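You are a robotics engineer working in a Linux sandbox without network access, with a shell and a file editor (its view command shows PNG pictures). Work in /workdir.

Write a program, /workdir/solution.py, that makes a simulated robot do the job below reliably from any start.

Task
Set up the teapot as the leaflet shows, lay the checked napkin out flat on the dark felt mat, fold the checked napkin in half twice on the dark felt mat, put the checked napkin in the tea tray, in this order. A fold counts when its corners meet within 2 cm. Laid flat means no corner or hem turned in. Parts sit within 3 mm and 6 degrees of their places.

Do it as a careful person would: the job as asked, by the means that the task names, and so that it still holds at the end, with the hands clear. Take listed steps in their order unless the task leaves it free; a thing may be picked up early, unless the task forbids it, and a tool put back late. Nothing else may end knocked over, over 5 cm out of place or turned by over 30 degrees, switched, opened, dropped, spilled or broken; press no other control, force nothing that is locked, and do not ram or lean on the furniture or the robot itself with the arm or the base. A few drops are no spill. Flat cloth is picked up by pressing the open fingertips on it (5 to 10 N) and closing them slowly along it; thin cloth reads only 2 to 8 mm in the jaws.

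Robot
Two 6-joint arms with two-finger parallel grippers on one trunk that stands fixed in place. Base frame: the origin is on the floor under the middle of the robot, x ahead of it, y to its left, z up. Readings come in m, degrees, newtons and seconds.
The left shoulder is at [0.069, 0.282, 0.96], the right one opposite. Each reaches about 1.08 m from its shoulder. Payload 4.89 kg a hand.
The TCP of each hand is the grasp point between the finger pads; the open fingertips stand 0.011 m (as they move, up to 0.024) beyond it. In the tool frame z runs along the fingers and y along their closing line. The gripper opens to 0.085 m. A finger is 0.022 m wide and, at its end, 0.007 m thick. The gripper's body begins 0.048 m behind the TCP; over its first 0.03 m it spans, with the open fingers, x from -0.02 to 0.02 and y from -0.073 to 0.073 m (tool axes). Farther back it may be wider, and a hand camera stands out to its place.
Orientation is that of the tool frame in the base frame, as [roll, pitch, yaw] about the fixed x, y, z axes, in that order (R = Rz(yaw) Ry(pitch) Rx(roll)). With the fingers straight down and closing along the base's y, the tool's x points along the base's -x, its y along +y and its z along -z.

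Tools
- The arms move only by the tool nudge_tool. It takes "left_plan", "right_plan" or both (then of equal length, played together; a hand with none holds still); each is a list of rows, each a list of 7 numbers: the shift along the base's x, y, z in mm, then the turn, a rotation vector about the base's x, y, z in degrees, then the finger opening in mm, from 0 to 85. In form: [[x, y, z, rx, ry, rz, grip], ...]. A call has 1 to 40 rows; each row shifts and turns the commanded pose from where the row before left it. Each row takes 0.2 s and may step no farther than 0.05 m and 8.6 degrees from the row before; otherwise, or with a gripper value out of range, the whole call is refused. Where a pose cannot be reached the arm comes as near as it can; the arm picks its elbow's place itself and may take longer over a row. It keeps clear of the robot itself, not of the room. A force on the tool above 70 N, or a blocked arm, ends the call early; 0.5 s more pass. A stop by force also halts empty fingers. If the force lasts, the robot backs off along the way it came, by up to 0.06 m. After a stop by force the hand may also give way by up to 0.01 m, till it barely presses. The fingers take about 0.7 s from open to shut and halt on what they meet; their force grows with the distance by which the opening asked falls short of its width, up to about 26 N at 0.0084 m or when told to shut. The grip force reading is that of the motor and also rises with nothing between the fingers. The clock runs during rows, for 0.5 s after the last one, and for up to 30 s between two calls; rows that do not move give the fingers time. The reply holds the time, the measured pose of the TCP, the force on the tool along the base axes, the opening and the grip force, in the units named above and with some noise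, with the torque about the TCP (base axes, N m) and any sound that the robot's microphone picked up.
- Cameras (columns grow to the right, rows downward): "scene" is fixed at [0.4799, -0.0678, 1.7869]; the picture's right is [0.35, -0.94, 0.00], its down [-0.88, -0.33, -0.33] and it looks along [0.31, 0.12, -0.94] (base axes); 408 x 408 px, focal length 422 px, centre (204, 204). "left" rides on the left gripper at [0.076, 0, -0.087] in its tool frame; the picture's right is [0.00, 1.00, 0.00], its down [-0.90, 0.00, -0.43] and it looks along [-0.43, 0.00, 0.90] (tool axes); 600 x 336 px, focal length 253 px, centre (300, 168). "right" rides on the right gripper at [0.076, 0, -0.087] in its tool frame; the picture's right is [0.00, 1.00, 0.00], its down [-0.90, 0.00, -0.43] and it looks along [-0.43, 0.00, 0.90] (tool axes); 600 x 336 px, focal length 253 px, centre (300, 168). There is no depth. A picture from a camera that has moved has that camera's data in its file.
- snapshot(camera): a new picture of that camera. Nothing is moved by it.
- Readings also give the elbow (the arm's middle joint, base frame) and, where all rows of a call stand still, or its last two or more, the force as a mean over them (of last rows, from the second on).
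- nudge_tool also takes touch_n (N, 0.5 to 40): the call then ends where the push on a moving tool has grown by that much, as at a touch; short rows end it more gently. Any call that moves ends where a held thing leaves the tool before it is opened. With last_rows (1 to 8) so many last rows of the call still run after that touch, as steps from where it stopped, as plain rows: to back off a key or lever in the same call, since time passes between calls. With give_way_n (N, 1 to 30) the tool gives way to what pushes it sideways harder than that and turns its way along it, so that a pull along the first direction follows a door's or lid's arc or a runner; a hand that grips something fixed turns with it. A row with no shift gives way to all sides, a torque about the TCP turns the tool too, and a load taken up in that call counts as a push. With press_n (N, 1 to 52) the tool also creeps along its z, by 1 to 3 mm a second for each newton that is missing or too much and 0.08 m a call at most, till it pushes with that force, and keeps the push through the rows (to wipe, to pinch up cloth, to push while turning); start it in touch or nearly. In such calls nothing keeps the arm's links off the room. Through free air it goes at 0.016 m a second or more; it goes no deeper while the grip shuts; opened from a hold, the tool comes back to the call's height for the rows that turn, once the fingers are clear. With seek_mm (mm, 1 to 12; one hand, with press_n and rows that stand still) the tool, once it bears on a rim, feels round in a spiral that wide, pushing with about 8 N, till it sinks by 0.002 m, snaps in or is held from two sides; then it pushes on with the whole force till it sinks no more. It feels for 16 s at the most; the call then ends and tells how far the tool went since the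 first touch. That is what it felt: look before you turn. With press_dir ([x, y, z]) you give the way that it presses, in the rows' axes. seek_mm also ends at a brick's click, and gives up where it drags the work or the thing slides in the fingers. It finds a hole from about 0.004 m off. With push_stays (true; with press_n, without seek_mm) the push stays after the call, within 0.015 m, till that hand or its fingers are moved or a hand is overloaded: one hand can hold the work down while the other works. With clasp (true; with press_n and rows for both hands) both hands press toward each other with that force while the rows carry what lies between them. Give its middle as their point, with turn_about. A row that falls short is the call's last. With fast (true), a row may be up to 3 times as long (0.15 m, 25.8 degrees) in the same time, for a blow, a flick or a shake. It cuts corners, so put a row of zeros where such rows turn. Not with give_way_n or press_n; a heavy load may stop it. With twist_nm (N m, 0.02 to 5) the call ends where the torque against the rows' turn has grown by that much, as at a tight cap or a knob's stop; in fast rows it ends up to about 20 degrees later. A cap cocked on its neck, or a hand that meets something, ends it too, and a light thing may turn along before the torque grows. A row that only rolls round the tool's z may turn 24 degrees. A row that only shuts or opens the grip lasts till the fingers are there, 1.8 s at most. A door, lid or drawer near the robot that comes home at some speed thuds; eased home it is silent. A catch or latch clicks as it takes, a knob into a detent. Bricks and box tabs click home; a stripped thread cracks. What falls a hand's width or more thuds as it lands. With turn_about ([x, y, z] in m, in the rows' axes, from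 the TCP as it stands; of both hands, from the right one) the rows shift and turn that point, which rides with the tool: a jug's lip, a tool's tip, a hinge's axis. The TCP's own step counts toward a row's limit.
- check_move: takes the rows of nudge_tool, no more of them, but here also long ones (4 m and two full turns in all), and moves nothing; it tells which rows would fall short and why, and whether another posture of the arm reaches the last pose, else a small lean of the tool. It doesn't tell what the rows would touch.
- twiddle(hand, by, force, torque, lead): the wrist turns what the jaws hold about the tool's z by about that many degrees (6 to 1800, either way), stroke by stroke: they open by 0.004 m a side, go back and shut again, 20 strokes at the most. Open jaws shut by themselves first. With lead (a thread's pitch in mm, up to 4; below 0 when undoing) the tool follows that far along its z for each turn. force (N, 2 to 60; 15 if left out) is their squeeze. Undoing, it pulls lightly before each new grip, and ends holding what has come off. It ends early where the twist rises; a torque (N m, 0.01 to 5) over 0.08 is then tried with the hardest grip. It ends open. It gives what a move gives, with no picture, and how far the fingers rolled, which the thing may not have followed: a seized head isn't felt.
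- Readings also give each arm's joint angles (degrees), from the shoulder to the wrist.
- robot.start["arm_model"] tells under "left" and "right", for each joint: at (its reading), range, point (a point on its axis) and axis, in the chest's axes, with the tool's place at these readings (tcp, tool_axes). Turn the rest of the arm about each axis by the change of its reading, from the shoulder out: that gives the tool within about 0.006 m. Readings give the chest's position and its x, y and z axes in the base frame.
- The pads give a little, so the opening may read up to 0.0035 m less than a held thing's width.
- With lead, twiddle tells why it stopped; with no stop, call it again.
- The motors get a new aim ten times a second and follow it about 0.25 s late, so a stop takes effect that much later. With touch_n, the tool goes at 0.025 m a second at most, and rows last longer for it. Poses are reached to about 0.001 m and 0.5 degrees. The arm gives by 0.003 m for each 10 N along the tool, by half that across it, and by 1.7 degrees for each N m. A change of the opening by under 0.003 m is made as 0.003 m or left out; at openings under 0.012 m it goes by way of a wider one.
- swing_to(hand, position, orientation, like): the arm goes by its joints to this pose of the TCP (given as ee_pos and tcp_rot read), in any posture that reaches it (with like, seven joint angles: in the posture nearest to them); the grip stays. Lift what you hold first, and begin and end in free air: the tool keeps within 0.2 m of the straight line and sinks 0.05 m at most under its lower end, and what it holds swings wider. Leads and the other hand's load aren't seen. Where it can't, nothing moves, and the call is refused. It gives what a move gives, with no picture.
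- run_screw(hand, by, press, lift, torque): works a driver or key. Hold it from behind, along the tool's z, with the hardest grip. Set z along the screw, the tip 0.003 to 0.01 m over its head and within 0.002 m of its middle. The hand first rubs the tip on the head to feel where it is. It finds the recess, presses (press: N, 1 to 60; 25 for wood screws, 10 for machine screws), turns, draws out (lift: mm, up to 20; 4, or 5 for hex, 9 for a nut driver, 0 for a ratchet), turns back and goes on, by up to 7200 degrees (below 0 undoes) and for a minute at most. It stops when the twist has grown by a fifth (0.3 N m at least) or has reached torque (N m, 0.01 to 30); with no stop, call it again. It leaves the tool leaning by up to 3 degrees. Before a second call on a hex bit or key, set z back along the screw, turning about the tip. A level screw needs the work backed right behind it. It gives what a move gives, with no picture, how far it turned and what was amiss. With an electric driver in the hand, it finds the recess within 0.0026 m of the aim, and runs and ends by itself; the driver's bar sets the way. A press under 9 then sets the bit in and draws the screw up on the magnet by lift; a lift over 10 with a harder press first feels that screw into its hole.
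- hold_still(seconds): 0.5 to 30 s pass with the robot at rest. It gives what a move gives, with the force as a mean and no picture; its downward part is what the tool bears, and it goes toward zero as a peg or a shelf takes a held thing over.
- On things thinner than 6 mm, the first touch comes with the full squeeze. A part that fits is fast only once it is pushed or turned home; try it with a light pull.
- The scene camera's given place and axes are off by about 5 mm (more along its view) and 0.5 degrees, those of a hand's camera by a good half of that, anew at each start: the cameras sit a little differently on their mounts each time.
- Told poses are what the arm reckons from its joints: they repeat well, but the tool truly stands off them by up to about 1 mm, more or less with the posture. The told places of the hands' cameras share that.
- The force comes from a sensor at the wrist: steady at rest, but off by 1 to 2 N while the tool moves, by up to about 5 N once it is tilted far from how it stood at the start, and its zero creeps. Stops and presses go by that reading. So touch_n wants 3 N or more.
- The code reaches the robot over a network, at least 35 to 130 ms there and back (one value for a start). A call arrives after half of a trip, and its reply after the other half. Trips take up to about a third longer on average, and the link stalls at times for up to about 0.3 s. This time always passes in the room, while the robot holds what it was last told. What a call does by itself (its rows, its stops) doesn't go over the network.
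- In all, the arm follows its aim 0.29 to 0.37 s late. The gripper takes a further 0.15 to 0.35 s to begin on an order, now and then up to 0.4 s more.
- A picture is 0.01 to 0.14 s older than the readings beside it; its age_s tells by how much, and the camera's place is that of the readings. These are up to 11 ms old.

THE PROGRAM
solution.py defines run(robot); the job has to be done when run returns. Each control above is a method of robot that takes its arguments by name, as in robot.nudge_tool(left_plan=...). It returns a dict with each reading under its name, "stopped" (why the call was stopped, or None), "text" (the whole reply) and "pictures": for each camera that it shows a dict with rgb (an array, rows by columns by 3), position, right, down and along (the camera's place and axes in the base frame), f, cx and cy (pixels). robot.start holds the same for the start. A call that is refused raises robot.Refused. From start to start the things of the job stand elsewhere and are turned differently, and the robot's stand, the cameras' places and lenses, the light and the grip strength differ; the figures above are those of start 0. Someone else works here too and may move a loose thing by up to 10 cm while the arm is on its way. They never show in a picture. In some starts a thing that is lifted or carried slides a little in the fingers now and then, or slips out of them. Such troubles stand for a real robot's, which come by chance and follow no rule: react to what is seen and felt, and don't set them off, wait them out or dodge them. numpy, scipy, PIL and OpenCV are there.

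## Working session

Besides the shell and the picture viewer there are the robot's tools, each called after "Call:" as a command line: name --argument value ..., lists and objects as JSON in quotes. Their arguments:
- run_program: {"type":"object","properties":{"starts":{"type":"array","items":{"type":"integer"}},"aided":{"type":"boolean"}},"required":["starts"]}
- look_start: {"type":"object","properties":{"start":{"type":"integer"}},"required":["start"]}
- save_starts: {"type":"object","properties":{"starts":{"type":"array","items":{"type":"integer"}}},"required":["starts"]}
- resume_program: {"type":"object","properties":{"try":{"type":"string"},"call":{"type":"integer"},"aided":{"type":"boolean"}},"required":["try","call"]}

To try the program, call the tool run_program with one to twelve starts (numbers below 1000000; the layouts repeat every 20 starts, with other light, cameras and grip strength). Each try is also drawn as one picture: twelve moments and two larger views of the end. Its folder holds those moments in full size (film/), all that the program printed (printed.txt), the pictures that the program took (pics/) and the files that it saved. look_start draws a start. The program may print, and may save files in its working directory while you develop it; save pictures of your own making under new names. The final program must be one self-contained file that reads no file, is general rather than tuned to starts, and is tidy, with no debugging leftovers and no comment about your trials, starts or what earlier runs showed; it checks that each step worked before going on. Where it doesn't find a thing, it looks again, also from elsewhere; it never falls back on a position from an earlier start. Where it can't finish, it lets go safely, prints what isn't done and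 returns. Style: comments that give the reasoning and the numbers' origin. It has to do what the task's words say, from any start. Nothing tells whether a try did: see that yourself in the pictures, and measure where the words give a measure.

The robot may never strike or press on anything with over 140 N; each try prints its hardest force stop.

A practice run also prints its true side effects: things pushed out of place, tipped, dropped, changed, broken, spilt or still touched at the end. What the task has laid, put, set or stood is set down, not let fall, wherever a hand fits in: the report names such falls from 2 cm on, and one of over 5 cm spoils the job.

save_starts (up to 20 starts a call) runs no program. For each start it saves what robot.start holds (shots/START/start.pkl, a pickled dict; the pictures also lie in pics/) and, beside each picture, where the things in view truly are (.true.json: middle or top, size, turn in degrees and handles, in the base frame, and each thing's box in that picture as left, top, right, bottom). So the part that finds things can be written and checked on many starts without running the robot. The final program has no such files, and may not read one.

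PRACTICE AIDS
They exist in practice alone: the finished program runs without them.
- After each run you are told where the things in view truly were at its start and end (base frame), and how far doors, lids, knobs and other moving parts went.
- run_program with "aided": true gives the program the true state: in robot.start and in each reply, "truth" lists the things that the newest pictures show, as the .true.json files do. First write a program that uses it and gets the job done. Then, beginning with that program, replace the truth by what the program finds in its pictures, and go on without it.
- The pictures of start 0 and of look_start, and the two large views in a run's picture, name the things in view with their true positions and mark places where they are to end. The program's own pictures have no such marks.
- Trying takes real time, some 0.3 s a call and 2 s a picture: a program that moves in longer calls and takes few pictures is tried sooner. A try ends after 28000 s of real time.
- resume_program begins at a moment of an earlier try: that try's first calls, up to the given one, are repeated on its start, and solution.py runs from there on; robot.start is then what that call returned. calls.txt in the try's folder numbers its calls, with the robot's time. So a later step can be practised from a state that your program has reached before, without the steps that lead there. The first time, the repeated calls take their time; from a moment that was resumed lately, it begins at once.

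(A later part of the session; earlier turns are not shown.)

View /workdir/v/a.png

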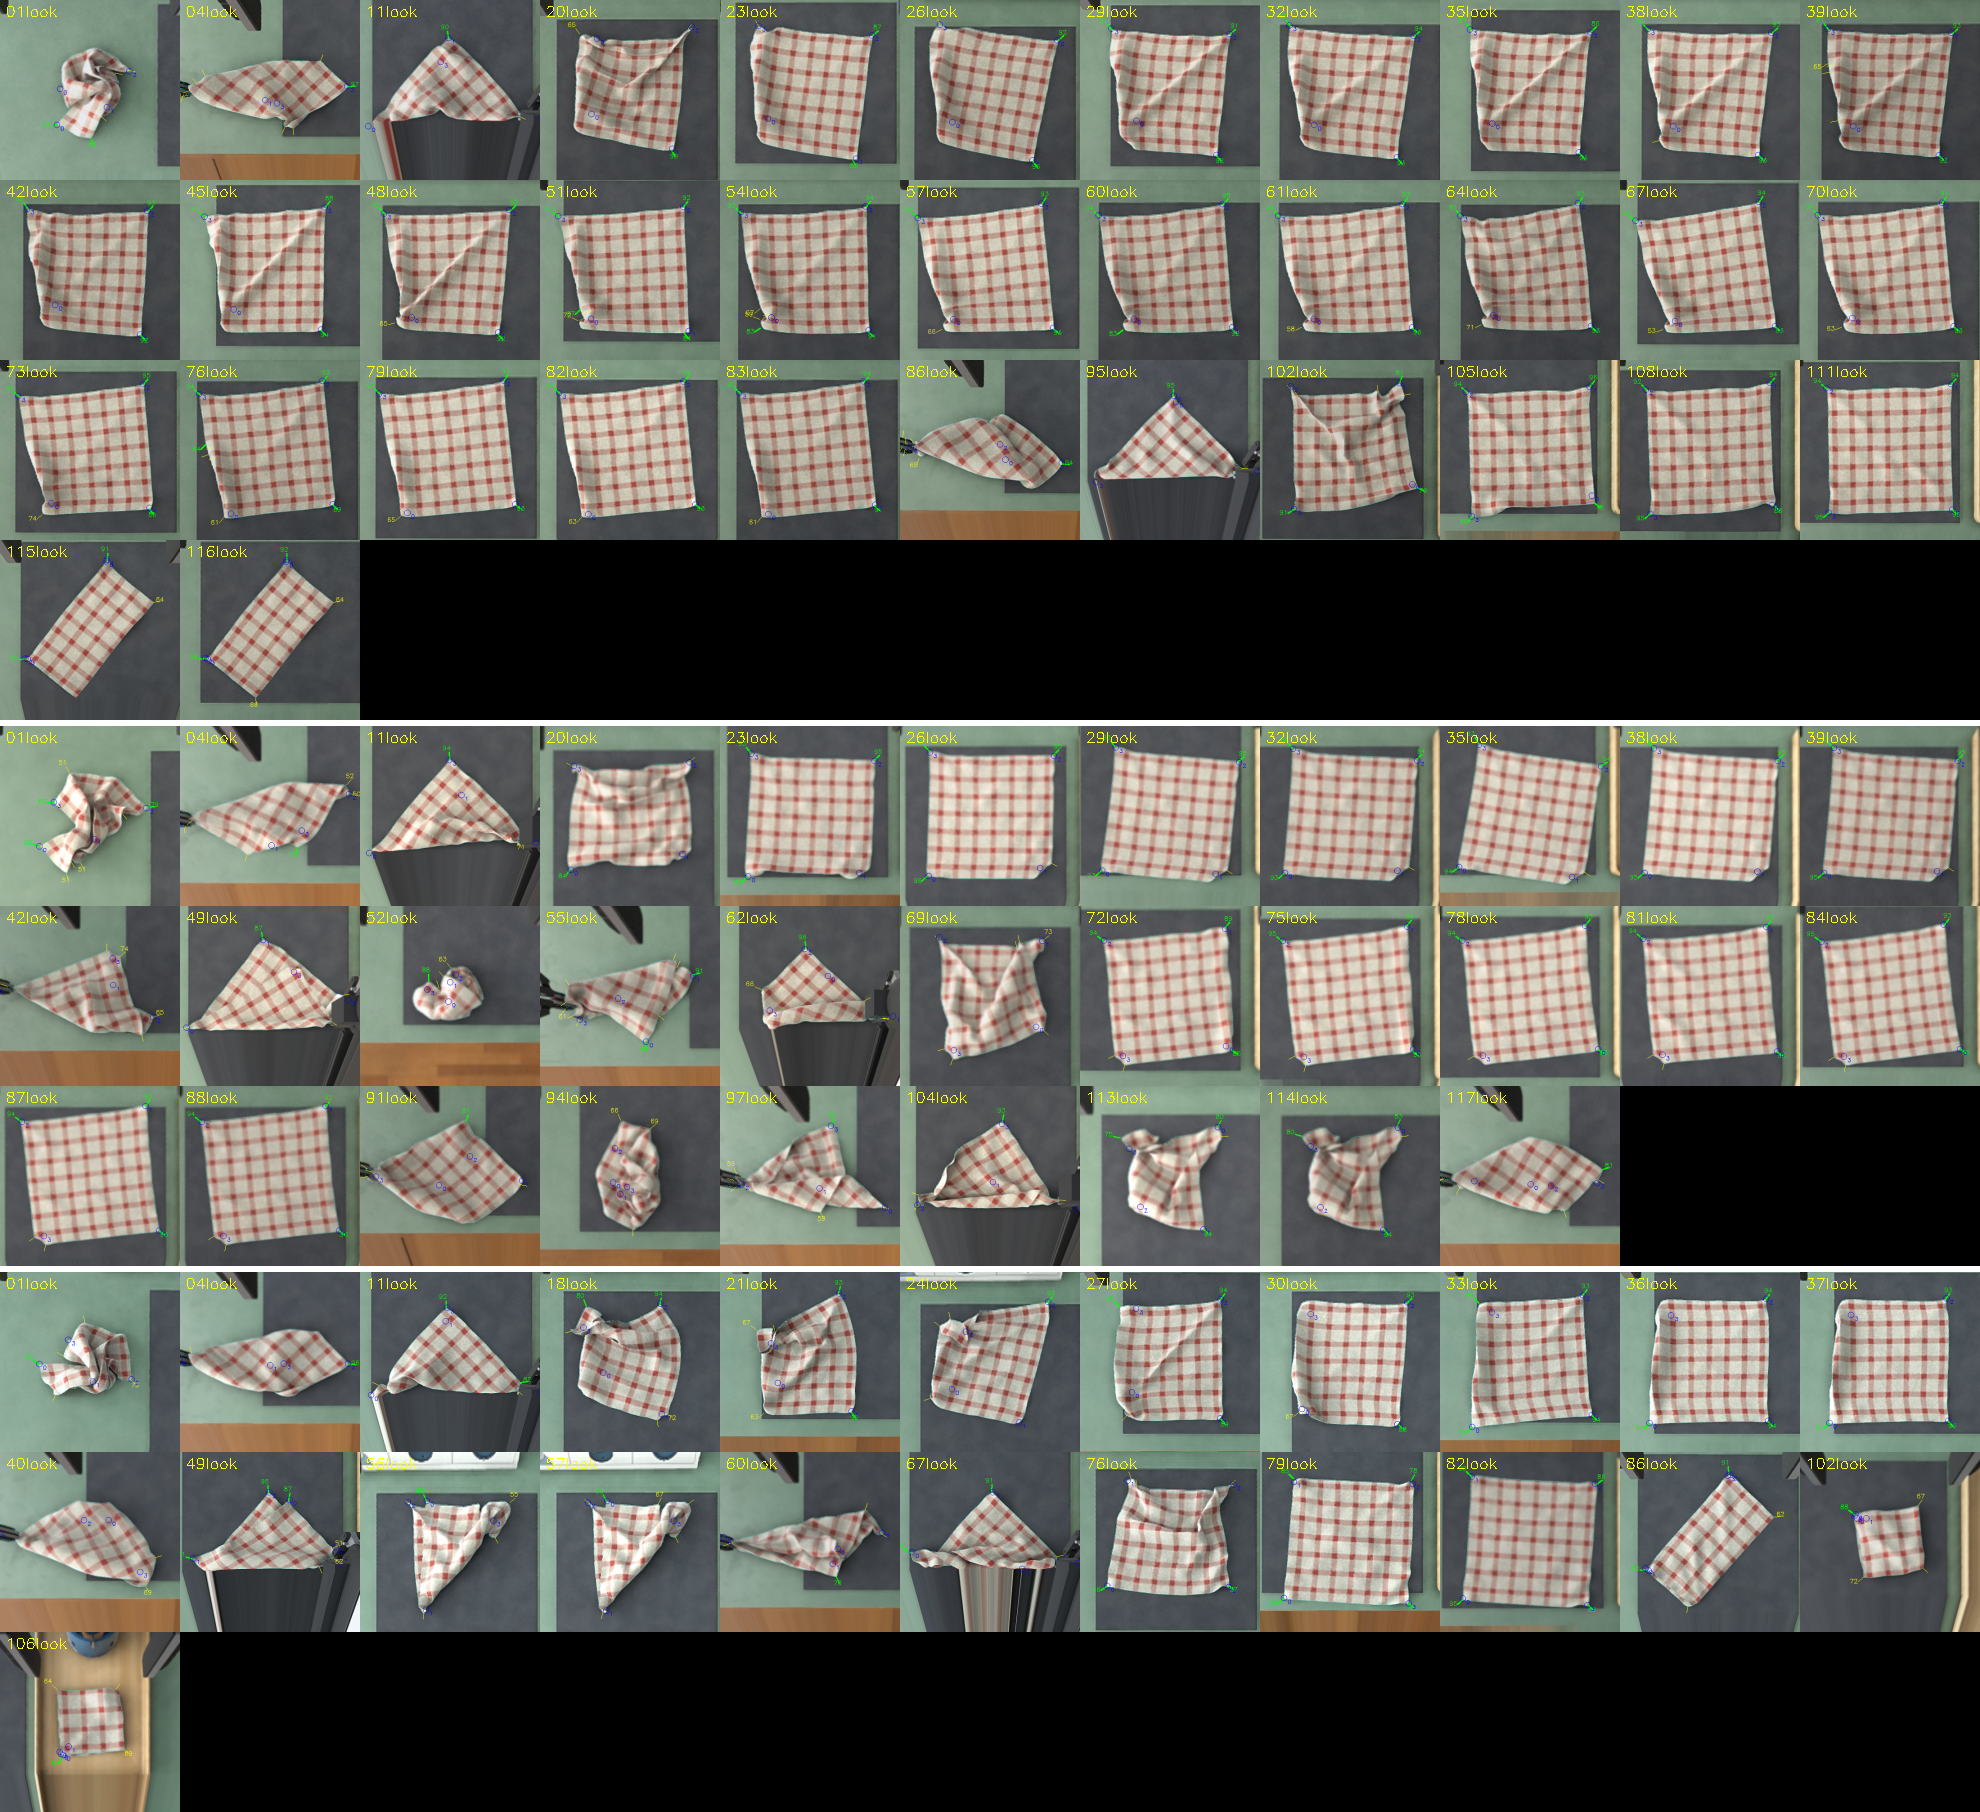

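```bash
cd /workdir/dev; ls -la; wc -l p*.py; cat p1_core.py
```

```text
total 468
drwxr-xr-x 2 agent agent  4096 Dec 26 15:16 .
drwxr-xr-x 9 agent agent  4096 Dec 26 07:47 ..
-rw-r--r-- 1 agent agent  2091 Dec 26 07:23 base0.py
-rw-r--r-- 1 agent agent  1245 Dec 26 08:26 c1.py
-rw-r--r-- 1 agent agent  1368 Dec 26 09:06 c10.py
-rw-r--r-- 1 agent agent  1326 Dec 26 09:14 c11.py
-rw-r--r-- 1 agent agent   921 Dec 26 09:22 c12.py
-rw-r--r-- 1 agent agent   860 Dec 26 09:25 c13.py
-rw-r--r-- 1 agent agent  1049 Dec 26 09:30 c14.py
-rw-r--r-- 1 agent agent  1233 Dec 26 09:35 c15.py
-rw-r--r-- 1 agent agent  1874 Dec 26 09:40 c16.py
-rw-r--r-- 1 agent agent   820 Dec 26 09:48 c17.py
-rw-r--r-- 1 agent agent  1199 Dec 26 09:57 c18.py
-rw-r--r-- 1 agent agent  1782 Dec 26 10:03 c19.py
-rw-r--r-- 1 agent agent   811 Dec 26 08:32 c2.py
-rw-r--r-- 1 agent agent  1926 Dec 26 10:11 c20.py
-rw-r--r-- 1 agent agent  1267 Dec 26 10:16 c21.py
-rw-r--r-- 1 agent agent  1641 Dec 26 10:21 c22.py
-rw-r--r-- 1 agent agent   198 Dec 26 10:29 c23.py
-rw-r--r-- 1 agent agent   714 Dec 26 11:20 c24.py
-rw-r--r-- 1 agent agent   256 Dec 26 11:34 c25.py
-rw-r--r-- 1 agent agent  1669 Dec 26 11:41 c26.py
-rw-r--r-- 1 agent agent   364 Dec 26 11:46 c27.py
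-rw-r--r-- 1 agent agent   755 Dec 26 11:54 c28.py
-rw-r--r-- 1 agent agent  3179 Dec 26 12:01 c29.py
-rw-r--r-- 1 agent agent  1285 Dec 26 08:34 c3.py
-rw-r--r-- 1 agent agent  1755 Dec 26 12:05 c30.py
-rw-r--r-- 1 agent agent   217 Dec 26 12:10 c31.py
-rw-r--r-- 1 agent agent   230 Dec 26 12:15 c32.py
-rw-r--r-- 1 agent agent   278 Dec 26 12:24 c33.py
-rw-r--r-- 1 agent agent   502 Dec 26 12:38 c34.py
-rw-r--r-- 1 agent agent  1099 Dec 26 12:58 c35.py
-rw-r--r-- 1 agent agent  2119 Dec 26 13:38 c36.py
-rw-r--r-- 1 agent agent   582 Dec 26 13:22 c37.py
-rw-r--r-- 1 agent agent  1963 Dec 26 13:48 c38.py
-rw-r--r-- 1 agent agent  1794 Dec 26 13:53 c39.py
-rw-r--r-- 1 agent agent  1520 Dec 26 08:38 c4.py
-rw-r--r-- 1 agent agent  1405 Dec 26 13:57 c40.py
-rw-r--r-- 1 agent agent  1881 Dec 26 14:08 c41.py
-rw-r--r-- 1 agent agent   218 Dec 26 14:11 c42.py
-rw-r--r-- 1 agent agent   533 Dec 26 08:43 c5.py
-rw-r--r-- 1 agent agent  1006 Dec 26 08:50 c6.py
-rw-r--r-- 1 agent agent  1675 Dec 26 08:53 c7.py
-rw-r--r-- 1 agent agent  1789 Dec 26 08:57 c8.py
-rw-r--r-- 1 agent agent  1369 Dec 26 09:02 c9.py
-rw-r--r-- 1 agent agent  3023 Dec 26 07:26 cal0.py
-rw-r--r-- 1 agent agent  2497 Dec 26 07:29 cal1.py
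-rw-r--r-- 1 agent agent  1783 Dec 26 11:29 cv.py
-rw-r--r-- 1 agent agent  5294 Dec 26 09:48 cx.py
-rw-r--r-- 1 agent agent  5174 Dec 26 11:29 dbg.py
-rw-r--r-- 1 agent agent  1032 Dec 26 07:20 e1.py
-rw-r--r-- 1 agent agent  1204 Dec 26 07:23 e2.py
-rw-r--r-- 1 agent agent  1715 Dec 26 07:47 e3.py
-rw-r--r-- 1 agent agent  1812 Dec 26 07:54 e4.py
-rw-r--r-- 1 agent agent   206 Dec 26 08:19 e5.py
-rw-r--r-- 1 agent agent   185 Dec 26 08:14 e6.py
-rw-r--r-- 1 agent agent   355 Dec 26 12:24 e7.py
-rw-r--r-- 1 agent agent   647 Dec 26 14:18 e8.py
-rw-r--r-- 1 agent agent  1577 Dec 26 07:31 fing.py
-rw-r--r-- 1 agent agent  2589 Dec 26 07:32 fing2.py
-rw-r--r-- 1 agent agent   836 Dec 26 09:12 g1.py
-rw-r--r-- 1 agent agent  1901 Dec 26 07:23 kin.py
-rwxr-xr-x 1 agent agent   212 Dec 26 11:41 last.sh
-rw-r--r-- 1 agent agent  1353 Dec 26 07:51 lib.py
-rwxr-xr-x 1 agent agent   283 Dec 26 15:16 log.sh
-rwxr-xr-x 1 agent agent   288 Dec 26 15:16 looks.sh
-rw-r--r-- 1 agent agent   472 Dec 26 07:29 m1.py
-rw-r--r-- 1 agent agent   832 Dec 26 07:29 m2.py
-rw-r--r-- 1 agent agent  5221 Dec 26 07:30 meas.py
-rw-r--r-- 1 agent agent  2890 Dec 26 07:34 meas2.py
-rwxr-xr-x 1 agent agent   178 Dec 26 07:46 mk.sh
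-rwxr-xr-x 1 agent agent   773 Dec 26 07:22 mont.py
-rw-r--r-- 1 agent agent   293 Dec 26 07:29 mount0.pkl
-rw-r--r-- 1 agent agent  2490 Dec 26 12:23 off.py
-rw-r--r-- 1 agent agent 21603 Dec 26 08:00 p1_core.py
-rw-r--r-- 1 agent agent 13008 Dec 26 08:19 p2_things.py
-rw-r--r-- 1 agent agent 11265 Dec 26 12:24 p3_table.py
-rw-r--r-- 1 agent agent 15872 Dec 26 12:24 p4_tea.py
-rw-r--r-- 1 agent agent  7501 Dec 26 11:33 p5_sheet.py
-rw-r--r-- 1 agent agent 27177 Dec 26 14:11 p6_napkin.py
-rw-r--r-- 1 agent agent   846 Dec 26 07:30 par0.pkl
-rw-r--r-- 1 agent agent   635 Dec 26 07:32 segs.pkl
-rwxr-xr-x 1 agent agent   272 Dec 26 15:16 show.sh
-rw-r--r-- 1 agent agent  1840 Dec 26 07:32 side.py
-rw-r--r-- 1 agent agent  1079 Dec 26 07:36 t1.py
-rw-r--r-- 1 agent agent  1678 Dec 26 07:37 t2.py
-rw-r--r-- 1 agent agent  1313 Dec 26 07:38 t3.py
-rw-r--r-- 1 agent agent   723 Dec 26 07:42 t4.py
-rw-r--r-- 1 agent agent   445 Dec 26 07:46 t5.py
-rw-r--r-- 1 agent agent   535 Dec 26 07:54 t6.py
-rw-r--r-- 1 agent agent  2580 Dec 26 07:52 t7.py
-rw-r--r-- 1 agent agent  1172 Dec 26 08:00 t8.py
-rw-r--r-- 1 agent agent  1345 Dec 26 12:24 t9.py
-rw-r--r-- 1 agent agent   681 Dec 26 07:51 tl.py
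  488 p1_core.py
  214 p2_things.py
  208 p3_table.py
  299 p4_tea.py
  133 p5_sheet.py
  514 p6_napkin.py
 1856 total
import itertools

import cv2
import numpy as np
from scipy import ndimage
from scipy.interpolate import CubicSpline
from scipy.spatial.transform import Rotation

MM = 0.001
UP = np.array([0.0, 0.0, 1.0])
ROW_S = 0.2                  # duration of one row of nudge_tool
OPEN = 85.0                  # widest opening, mm
TABLE = 0.74                 # a standard table's height; a first guess that the hands' cameras refine


class Stuck(Exception):
    """A step that could not be done; the message says which."""


# ---------------------------------------------------------------- geometry

def unit(v):
    v = np.asarray(v, float)
    return v / (np.linalg.norm(v, axis=-1, keepdims=True) + 1e-12)


def wrap(degrees, period=360.0):
    return (degrees + period / 2) % period - period / 2


def ramp(value, none, full):
    return np.clip((value - none) / (full - none), 0, 1)


def heading(v):
    return np.degrees(np.arctan2(v[1], v[0]))


def toward(degrees):
    return np.array([np.cos(np.radians(degrees)), np.sin(np.radians(degrees)), 0.0])


def at(xy, z):
    return np.array([xy[0], xy[1], z], float)


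def apart(a, b):
    """Distance as seen from above."""
    return float(np.hypot(a[0] - b[0], a[1] - b[1]))


def turned(degrees):
    return Rotation.from_rotvec(np.asarray(degrees, float), degrees=True).as_matrix()


def turn_of(R):
    return Rotation.from_matrix(R).as_rotvec(degrees=True)


class Pose:
    """A rigid frame: origin p and axes R (columns)."""

    def __init__(self, p, R=None):
        self.p = np.array(p, float)
        self.R = np.eye(3) if R is None else R

    def __matmul__(self, other):
        return Pose(self.out(other.p), self.R @ other.R)

    def inverse(self):
        return Pose(-self.p @ self.R, self.R.T)

    def out(self, points):
        return np.asarray(points) @ self.R.T + self.p

    def into(self, points):
        return (np.asarray(points) - self.p) @ self.R

    def moved(self, shift):
        return Pose(self.p + shift, self.R)

    def raised(self, height):
        return self.moved(height * UP)

    @property
    def yaw(self):
        return heading(self.R[:, 0])

    @property
    def tilt(self):
        return np.degrees(np.arccos(np.clip(self.R[2, 2], -1, 1)))


def upright(p, yaw=0.0):
    return Pose(p, turned(yaw * UP))


FINGERS_DOWN = np.diag([-1.0, 1.0, -1.0])


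def tool(p, yaw=0.0, lean=0.0, side=0.0):
    """Tool pose whose camera faces `yaw` and whose fingertips swing `lean` degrees that way.

    Leaning keeps the pads upright; `side` swings the fingertips to the left of `yaw`.
    """
    return Pose(p, turned(yaw * UP) @ turned([0, -lean, 0]) @ turned([side, 0, 0]) @ FINGERS_DOWN)


def yaw_and_swing(pose):
    """Splits a tool's orientation into a roll about the vertical and a swing away from it."""
    x, y, z, w = Rotation.from_matrix(pose.R @ FINGERS_DOWN).as_quat()
    yaw = wrap(2 * np.degrees(np.arctan2(z, w)))
    return yaw, turn_of(pose.R @ FINGERS_DOWN @ turned(-yaw * UP))


def between(a, b, shares):
    """Tool poses from a to b. The roll never passes 180 degrees, where the wrist has its stop."""
    (yaw_a, swing_a), (yaw_b, swing_b) = yaw_and_swing(a), yaw_and_swing(b)
    return [Pose(a.p + s * (b.p - a.p), turned(swing_a + s * (swing_b - swing_a))
                 @ turned((yaw_a + s * (yaw_b - yaw_a)) * UP) @ FINGERS_DOWN) for s in shares]


def swept_angle(a, b):
    (yaw_a, swing_a), (yaw_b, swing_b) = yaw_and_swing(a), yaw_and_swing(b)
    return np.hypot(yaw_b - yaw_a, np.linalg.norm(swing_b - swing_a))


def tip_reach(opening):
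    """How far the fingertips stand beyond the TCP: they ride on 57 mm parallel links,
    which gives the stated 11 mm when open and 24 mm when nearly shut."""
    sideways = 37.6 - (OPEN - opening) / 2
    return min(np.sqrt(57.15 ** 2 - sideways ** 2) - 32.5, 24.0) * MM


def tips_at(point, opening, yaw=0.0, lean=0.0, side=0.0):
    """Tool pose that has the middle between the fingertips at `point`."""
    pose = tool(point, yaw, lean, side)
    return pose.moved(-tip_reach(opening) * pose.R[:, 2])


# The gripper as boxes in the tool frame: (half x, inner y, outer y, from, to), in mm, with y
# counted from the pad's face and the last two from the fingertip back. Measured in the hand
# camera's pictures: pad, its backing, inner link, outer link.
FINGER_BOXES = np.array([(11, 0, 7, 0, 38), (8, 0, 13, 8, 40), (20, -4, 16, 36, 70), (18, 0, 33, 42, 75)]) * MM
BODY_BOXES = np.array([((-20, -40, -80), (20, 40, -48)),        # knuckles, as stated
                       ((-42, -45, -200), (42, 45, -78)),       # housing and wrist
                       ((55, -24, -125), (105, 24, -72))]) * MM  # camera, with a margin


def gripper_boxes(opening):
    half, tip = opening * MM / 2, tip_reach(opening)
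    boxes = []
    for x, inner, outer, start, end in FINGER_BOXES:
        boxes.append([(-x, half + inner, tip - end), (x, half + outer, tip - start)])
        boxes.append([(-x, -half - outer, tip - end), (x, -half - inner, tip - start)])
    return np.concatenate([boxes, BODY_BOXES])


def gripper_points(opening):
    """Points all over the gripper, for clearance checks."""
    grid = np.array(list(itertools.product((0, 0.5, 1), repeat=3)))
    return np.concatenate([low + grid * (high - low) for low, high in gripper_boxes(opening)])


# ---------------------------------------------------------------- pictures

# The hand camera in the tool frame; columns: right, down, along.
CAMERA = Pose([0.07645, 0.0, -0.087], np.array([[0, 1, 0], [-0.90259, 0, -0.4305], [-0.4305, 0, 0.90259]]).T)


def told_pose(picture):
    u, _, vt = np.linalg.svd(np.array([picture["right"], picture["down"], picture["along"]], float).T)
    return Pose(picture["position"], u @ vt)


class View:
    """A picture with the pose of its camera and, for a hand's camera, of the gripper in it."""

    def __init__(self, picture, camera, gripper=None, opening=OPEN, cast=(0.0, 0.0)):
        self.rgb, self.cast = np.asarray(picture["rgb"]), cast
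        self.smooth = cv2.GaussianBlur(self.rgb.astype(np.float32), (0, 0), 0.7)
        self.camera, self.gripper, self.opening = camera, gripper, opening
        self.f = picture["f"]
        self.centre = np.array([picture["cx"], picture["cy"]]) - 0.5
        self.size = np.array(self.rgb.shape[1::-1])
        self.cache = {}

    def pixel(self, points):
        q = self.camera.into(points)
        return q[..., :2] / np.maximum(q[..., 2:], 1e-3) * self.f + self.centre

    def ray(self, pixels):
        flat = (np.asarray(pixels, float) - self.centre) / self.f
        return unit(np.concatenate([flat, np.ones_like(flat[..., :1])], -1) @ self.camera.R.T)

    def on_level(self, pixels, z):
        ray = self.ray(pixels)
        return self.camera.p + ray * (z - self.camera.p[2]) / np.minimum(ray[..., 2:], -1e-3)

    def sample(self, image, pixels):
        """Values of `image` between its pixels; `pixels` has the shape (m, n, 2)."""
        pixels = np.clip(pixels, -9, 9999).astype(np.float32)
        return np.concatenate([cv2.remap(image, part[..., 0], part[..., 1], cv2.INTER_LINEAR,
                                         borderMode=cv2.BORDER_REPLICATE)
                               for part in np.split(pixels, range(30000, len(pixels), 30000))])

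    def tint(self):
        """Per pixel log(red / green) and log(blue / green), less the camera's colour cast."""
        log = np.log(self.smooth + 4)
        return log[..., 0] - log[..., 1] - self.cast[0], log[..., 2] - log[..., 1] - self.cast[1]

    def hidden(self):
        """The pixels that the hand's own fingers cover, and the picture's border."""
        if "hidden" not in self.cache:
            mask = np.pad(np.zeros(self.size[::-1] - 2, np.uint8), 1, constant_values=1)
            if self.gripper is not None:
                for box in gripper_boxes(self.opening)[:-2]:
                    corners = self.pixel(self.gripper.out(list(itertools.product(*box.T))))
                    cv2.fillConvexPoly(mask, cv2.convexHull(corners.round().astype(np.int32)), 1)
            self.cache["hidden"] = mask > 0
        return self.cache["hidden"]

    def colour(self, name):
        """0 to 1 per pixel: how well it fits the named colour; 0.5 where the fingers are.

        Tints against the felt's grey: glaze (-0.36, 0.18), amber glass (0.3, -0.45),
        tray (0.21, -0.35), table (-0.15, -0.2), wax (0.05, -0.1).
        """
        if name not in self.cache:
            red, blue = self.tint()
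            light = self.smooth.mean(2)
            if name == "blue":
                fit = ramp(blue - red, 0.12, 0.25)
            elif name == "warm":
                fit = ramp(red - blue, 0.25, 0.4)
            elif name == "green":
                fit = ramp(np.minimum(-red, -blue), 0.04, 0.1)
            elif name == "grey":
                fit = ramp(np.hypot(red, blue), 0.22, 0.13)
            elif name == "felt":  # lenient, as it is asked before the cast is known
                fit = ramp(light, 120, 95) * ramp(blue - red, 0.52, 0.4) * ramp(blue, -0.12, -0.07)
            elif name == "white":
                fit = ramp(self.smooth.min(2), 135, 175) * ramp(np.hypot(red, blue), 0.32, 0.22)
            else:  # "line": lighter than both its sides and under 12 mm wide
                width = int(self.f * 6 * MM / (self.camera.p[2] - TABLE)) * 2 + 3
                ground = cv2.morphologyEx(light, cv2.MORPH_OPEN, np.ones((width, width)))
                fit = ramp(light / (ground + 1), 1.08, 1.3) * ramp(np.abs(red - blue), 0.25, 0.15)
            self.cache[name] = np.where(self.hidden(), 0.5, fit).astype(np.float32)
        return self.cache[name]

    def shows(self, points):
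        """Which points lie in the picture and not behind the hand's own fingers."""
        pixels = self.pixel(points)
        shown = np.all((pixels > 2) & (pixels < self.size - 3), axis=-1)
        if self.gripper is not None:
            eye = self.gripper.into(self.camera.p)
            way = self.gripper.into(points) - eye + 1e-9
            for low, high in gripper_boxes(self.opening)[:-2]:
                a, b = (low - 0.7 * MM - eye) / way, (high + 0.7 * MM - eye) / way
                enters, leaves = np.minimum(a, b).max(-1), np.maximum(a, b).min(-1)
                shown &= (enters > leaves) | (enters > 1)
        return shown

    def normals(self, points, tangents):
        pixels = self.pixel(points)
        along = unit(self.pixel(points + 0.1 * MM * tangents) - pixels)
        return pixels, np.stack([-along[..., 1], along[..., 0]], -1)

    def edges_near(self, points, tangents, reach):
        """For each model edge point the colour edge nearest across it, within `reach` pixels."""
        pixels, normals = self.normals(points, tangents)
        along = normals[:, ::-1] * [1, -1]
        steps = np.arange(-reach - 1, reach + 1.01, 0.5)
        line = pixels[:, None] + steps[:, None] * normals[:, None]
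        colours = sum(self.sample(self.smooth, line + s * along[:, None]) for s in (-1.5, 0, 1.5)) / 3
        slope = np.linalg.norm(colours[:, 2:] - colours[:, :-2], axis=2)
        inner, steps = slope[:, 1:-1], steps[2:-2]
        peaks = inner * (inner >= slope[:, 2:]) * (inner >= slope[:, :-2])
        # The root keeps a strong edge nearby from drowning a weaker one in the right place.
        best = (np.sqrt(peaks) * np.exp(-0.5 * (steps / reach) ** 2)).argmax(1)
        rows = np.arange(len(best))
        a, b, c = (slope[rows, best + k] for k in range(3))
        offset = steps[best] + np.clip(0.25 * (a - c) / np.minimum(a - 2 * b + c, -1e-6), -0.5, 0.5)
        return pixels + offset[:, None] * normals, normals, peaks[rows, best] > 5.0  # grain stays under 5

    def edge_strength(self, pixels, normals, blur):
        """0 to 1: how clearly an edge runs across `normals` at `pixels`, give or take `blur` pixels."""
        if blur not in self.cache:
            gx, gy = (cv2.Sobel(self.smooth, cv2.CV_32F, *d, scale=1 / 8) for d in ((1, 0), (0, 1)))
            tensor = np.dstack([(gx * gx).sum(2), 2 * (gx * gy).sum(2), (gy * gy).sum(2)])
            tensor /= tensor[..., :1] + tensor[..., 2:] + 10.0 ** 2  # 10 levels a pixel count half
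            self.cache[blur] = cv2.GaussianBlur(tensor, (0, 0), blur)
        tensor = self.sample(self.cache[blur], pixels)
        nx, ny = normals[..., 0], normals[..., 1]
        lead = (tensor[..., 0] - tensor[..., 2]) * (nx * nx - ny * ny) + 2 * tensor[..., 1] * nx * ny
        return np.maximum(lead, 0)


def segments(ends, count):
    """Points and tangents spread over straight edges given by their ends."""
    a, b = ends[:, None, 0], ends[:, None, 1]
    points = a + (np.arange(count)[:, None] + 0.5) / count * (b - a)
    return points.reshape(-1, 3), np.repeat(unit(b - a)[:, 0], count, axis=0)


def fit_pose(view, outline, pose, spread, reaches=(4, 2.5, 1.5, 1.5), start=None):
    """Moves a model until its edges lie on the picture's.

    outline(pose) gives the visible edge points and tangents in the model's frame. `spread`
    says how far the pose may be off (3 shifts in mm, 3 turns in degrees; 0 pins it).
    Returns the pose and the share of the edge that was found within a pixel.
    """
    spread = np.asarray(spread, float) * [MM, MM, MM, 1, 1, 1]
    free = np.flatnonzero(spread)

    def posed(x):
        change = np.zeros(6)
        change[free] = x * spread[free]
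        return Pose(pose.p + change[:3], turned(change[3:]) @ pose.R)

    x, share = np.zeros(len(free)), 0.0
    if start is not None:
        x = np.r_[start.p - pose.p, turn_of(start.R @ pose.R.T)][free] / spread[free]
    for reach in reaches:
        now = posed(x)
        points, tangents = outline(now)
        if len(points) < 12:
            return now, 0.0
        edges, normals, found = view.edges_near(now.out(points), tangents @ now.R.T, reach)

        def gaps(x):
            return ((view.pixel(posed(x).out(points)) - edges) * normals).sum(1)

        gap = gaps(x)
        slope = np.stack([(gaps(x + 0.01 * e) - gap) / 0.01 for e in np.eye(len(x))], 1)
        step = np.zeros(len(x))
        for _ in range(6):
            # Neighbouring points err alike, so each counts as if it were 1.5 pixels off.
            weight = found / (1 + ((gap + slope @ step) / (reach / 3)) ** 2) / 1.5 ** 2
            step = -np.linalg.solve(slope.T @ (slope * weight[:, None]) + np.eye(len(x)), slope.T @ (weight * gap) + x)
        x = x + step
        share = np.mean(found & (np.abs(gap + slope @ step) < 1.0))
    return posed(x), share


# Edges of the open right-hand finger in the tool frame (mm), measured with a camera that
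# had been calibrated from many viewpoints. The other finger is their mirror image.
FINGER_EDGES = np.array([
    [(11.5, 48.9, -25), (11.5, 48.9, 3)], [(11.3, 44.0, -25), (11.3, 44.0, 3)],
    [(-10.8, 42.65, -25), (-10.8, 42.65, 5)], [(5, 42.2, 9.5), (-6, 42.2, 9.5)],
    [(11, 48.2, -26.7), (11, 44.6, -26.7)], [(11.2, 48.0, 7.2), (11.2, 44.0, 7.2)],
    [(17.5, 66.7, -54), (17.5, 67.9, -44.6)], [(6.4, 66.1, -32.4), (6.4, 61, -30.6)],
    [(7.9, 55.4, -22), (7.9, 55.4, -12)]]) * MM


def camera_on_tool(pictures):
    """Where a hand's camera truly sits, from the open fingers in its pictures.

    The told mount is some 3 mm off, and the parts fit with 1 mm to spare. The mean of
    several pictures keeps the fingers sharp and washes the background out.
    """
    mean = dict(pictures[0], rgb=np.mean([p["rgb"] for p in pictures], axis=0))
    view = View(mean, Pose(np.zeros(3)))
    points, tangents = segments(np.concatenate([FINGER_EDGES, FINGER_EDGES * [1, -1, 1]]), 10)
    told = CAMERA.inverse()
    across, along = np.arange(-8, 8.1, 0.8), np.arange(-13, 13.1, 1.0)
    shifts = np.array(list(itertools.product(across, across, along))) * MM
    pixels, normals = view.normals(told.out(points) + shifts[:, None], tangents @ told.R.T)
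    rough = told.moved(shifts[view.edge_strength(pixels, normals, 1.0).mean(1).argmax()])
    pose, share = fit_pose(view, lambda _: (points, tangents), rough, (3, 3, 3, 0.4, 0.4, 0.4), (2.5, 2, 1.5, 1.5))
    return pose.inverse(), share


# ---------------------------------------------------------------- the arms

class Hand:
    """One arm: its readings, what it can reach, its moves and its camera."""

    def __init__(self, rig, name):
        self.rig, self.name = rig, name
        self.side = 1 if name == "left" else -1
        self.grip = OPEN
        self.mount, self.cast = CAMERA, (0.0, 0.0)
        start = rig.reading
        # The camera's told place and the tool's differ by a steady fraction of a millimetre.
        # Everything is measured through the camera, so its version is the one to go by.
        self.bias = (told_pose(start["pictures"][name]) @ CAMERA.inverse()).p - start[name + "_ee_pos"]
        model = start["arm_model"][name]
        point, axis = np.array(model["point"]), np.array(model["axis"])

        def span(a, b):
            return np.linalg.norm(np.cross(point[b] - point[a], axis[1]))

        self.base = point[0] + start["chest position"]
        self.upper, self.fore, self.wrist = span(1, 3), span(3, 4), abs((point[6] - point[5]) @ axis[5])
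        self.inset = abs((point[5] - point[0]) @ axis[1])
        self.length = abs((model["tcp"] - point[5]) @ axis[6])

    @property
    def pose(self):
        reading = self.rig.reading
        return Pose(reading[self.name + "_ee_pos"] + self.bias,
                    Rotation.from_euler("xyz", reading[self.name + "_tcp_rot"], degrees=True).as_matrix())

    @property
    def opening(self):
        return self.rig.reading[self.name + "_grip_width"] / MM

    @property
    def force(self):
        return np.array(self.rig.reading[self.name + "_contact_force"])

    def slack(self, pose):
        """By how much the arm could stretch further at this pose; below 0 it is out of reach."""
        fingers = pose.R[:, 2]
        wrist = pose.p - self.length * fingers - self.base
        azimuth = heading(wrist) + self.side * np.degrees(np.arcsin(self.inset / max(apart(wrist, (0, 0)), 0.2)))
        across = toward(azimuth + 90)
        stretch = np.linalg.norm(wrist - (wrist @ across) * across - self.wrist * unit(np.cross(fingers, across)))
        if abs(yaw_and_swing(pose)[0] - azimuth) > 160:  # the last joint stops at 175 degrees
            return -1.0
        return self.upper + self.fore - stretch

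    def reaches(self, *poses, spare=4 * MM):
        return all(self.slack(pose) > spare for pose in poses)

    def go(self, *poses, **how):
        return self.rig.go({self: poses}, **how)

    def settle(self, pose, within=0.3 * MM):
        """A move ends up to 1 mm off; short moves after it take that out."""
        for _ in range(3):
            if np.linalg.norm(self.pose.p - pose.p) < within and swept_angle(self.pose, pose) < 0.3:
                break
            self.go(pose, speed=0.02, rest=1)

        self.rig.set_grips({self: opening})

    def picture(self):
        return self.rig.robot.snapshot(camera=self.name)["pictures"][self.name]

    def view(self, picture=None):
        picture = picture or self.picture()
        gripper = told_pose(picture) @ CAMERA.inverse()
        return View(picture, gripper @ self.mount, gripper, self.opening, self.cast)


class Rig:
    """The robot: turns lists of tool poses into rows and keeps the newest readings."""

    def __init__(self, robot):
        self.robot, self.reading, self.cast = robot, robot.start, (0.0, 0.0)
        self.left, self.right = self.hands = Hand(self, "left"), Hand(self, "right")

    def nudge(self, plans, **options):
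        """Plays rows, 40 to a call. Returns why the robot stopped early, or None."""
        for first in range(0, len(next(iter(plans.values()))), 40):
            rows = {hand.name + "_plan": np.asarray(plan, float)[first:first + 40].tolist()
                    for hand, plan in plans.items()}
            self.reading = self.robot.nudge_tool(**rows, **options)
            if self.reading["stopped"]:
                return self.reading["stopped"]
        return None

    def go(self, paths, speed=0.2, spin=35.0, rest=0, **options):
        """Takes each hand through its poses, all in step. speed: m/s, spin: degrees/s."""
        paths = {hand: [hand.pose, *poses] for hand, poses in paths.items()}
        seconds = np.max([[max(np.linalg.norm(b.p - a.p) / speed, swept_angle(a, b) / spin)
                           for a, b in zip(poses, poses[1:])] for poses in paths.values()], axis=0)
        clock = np.r_[0, np.cumsum(seconds + 1e-6)]
        ticks = np.interp(np.linspace(0, clock[-1], int(np.ceil(clock[-1] / ROW_S)) + 1), clock, range(len(clock)))
        plans = {}
        for hand, poses in paths.items():
            legs = np.minimum(ticks.astype(int), len(poses) - 2)
            stops = [between(poses[leg], poses[leg + 1], [tick - leg])[0] for leg, tick in zip(legs, ticks)]
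            plans[hand] = [[*(b.p - a.p) / MM, *turn_of(b.R @ a.R.T), hand.grip] for a, b in zip(stops, stops[1:])]
            plans[hand] += [[0] * 6 + [hand.grip]] * rest
        return self.nudge(plans, **options)

    def set_grips(self, openings):
        for hand, opening in openings.items():
            hand.grip = float(np.clip(opening, 0, OPEN))
        return self.nudge({hand: [[0] * 6 + [hand.grip]] * 2 for hand in openings})

    def scene(self):
        picture = self.robot.snapshot(camera="scene")["pictures"]["scene"]
        return View(picture, told_pose(picture), cast=self.cast)
```

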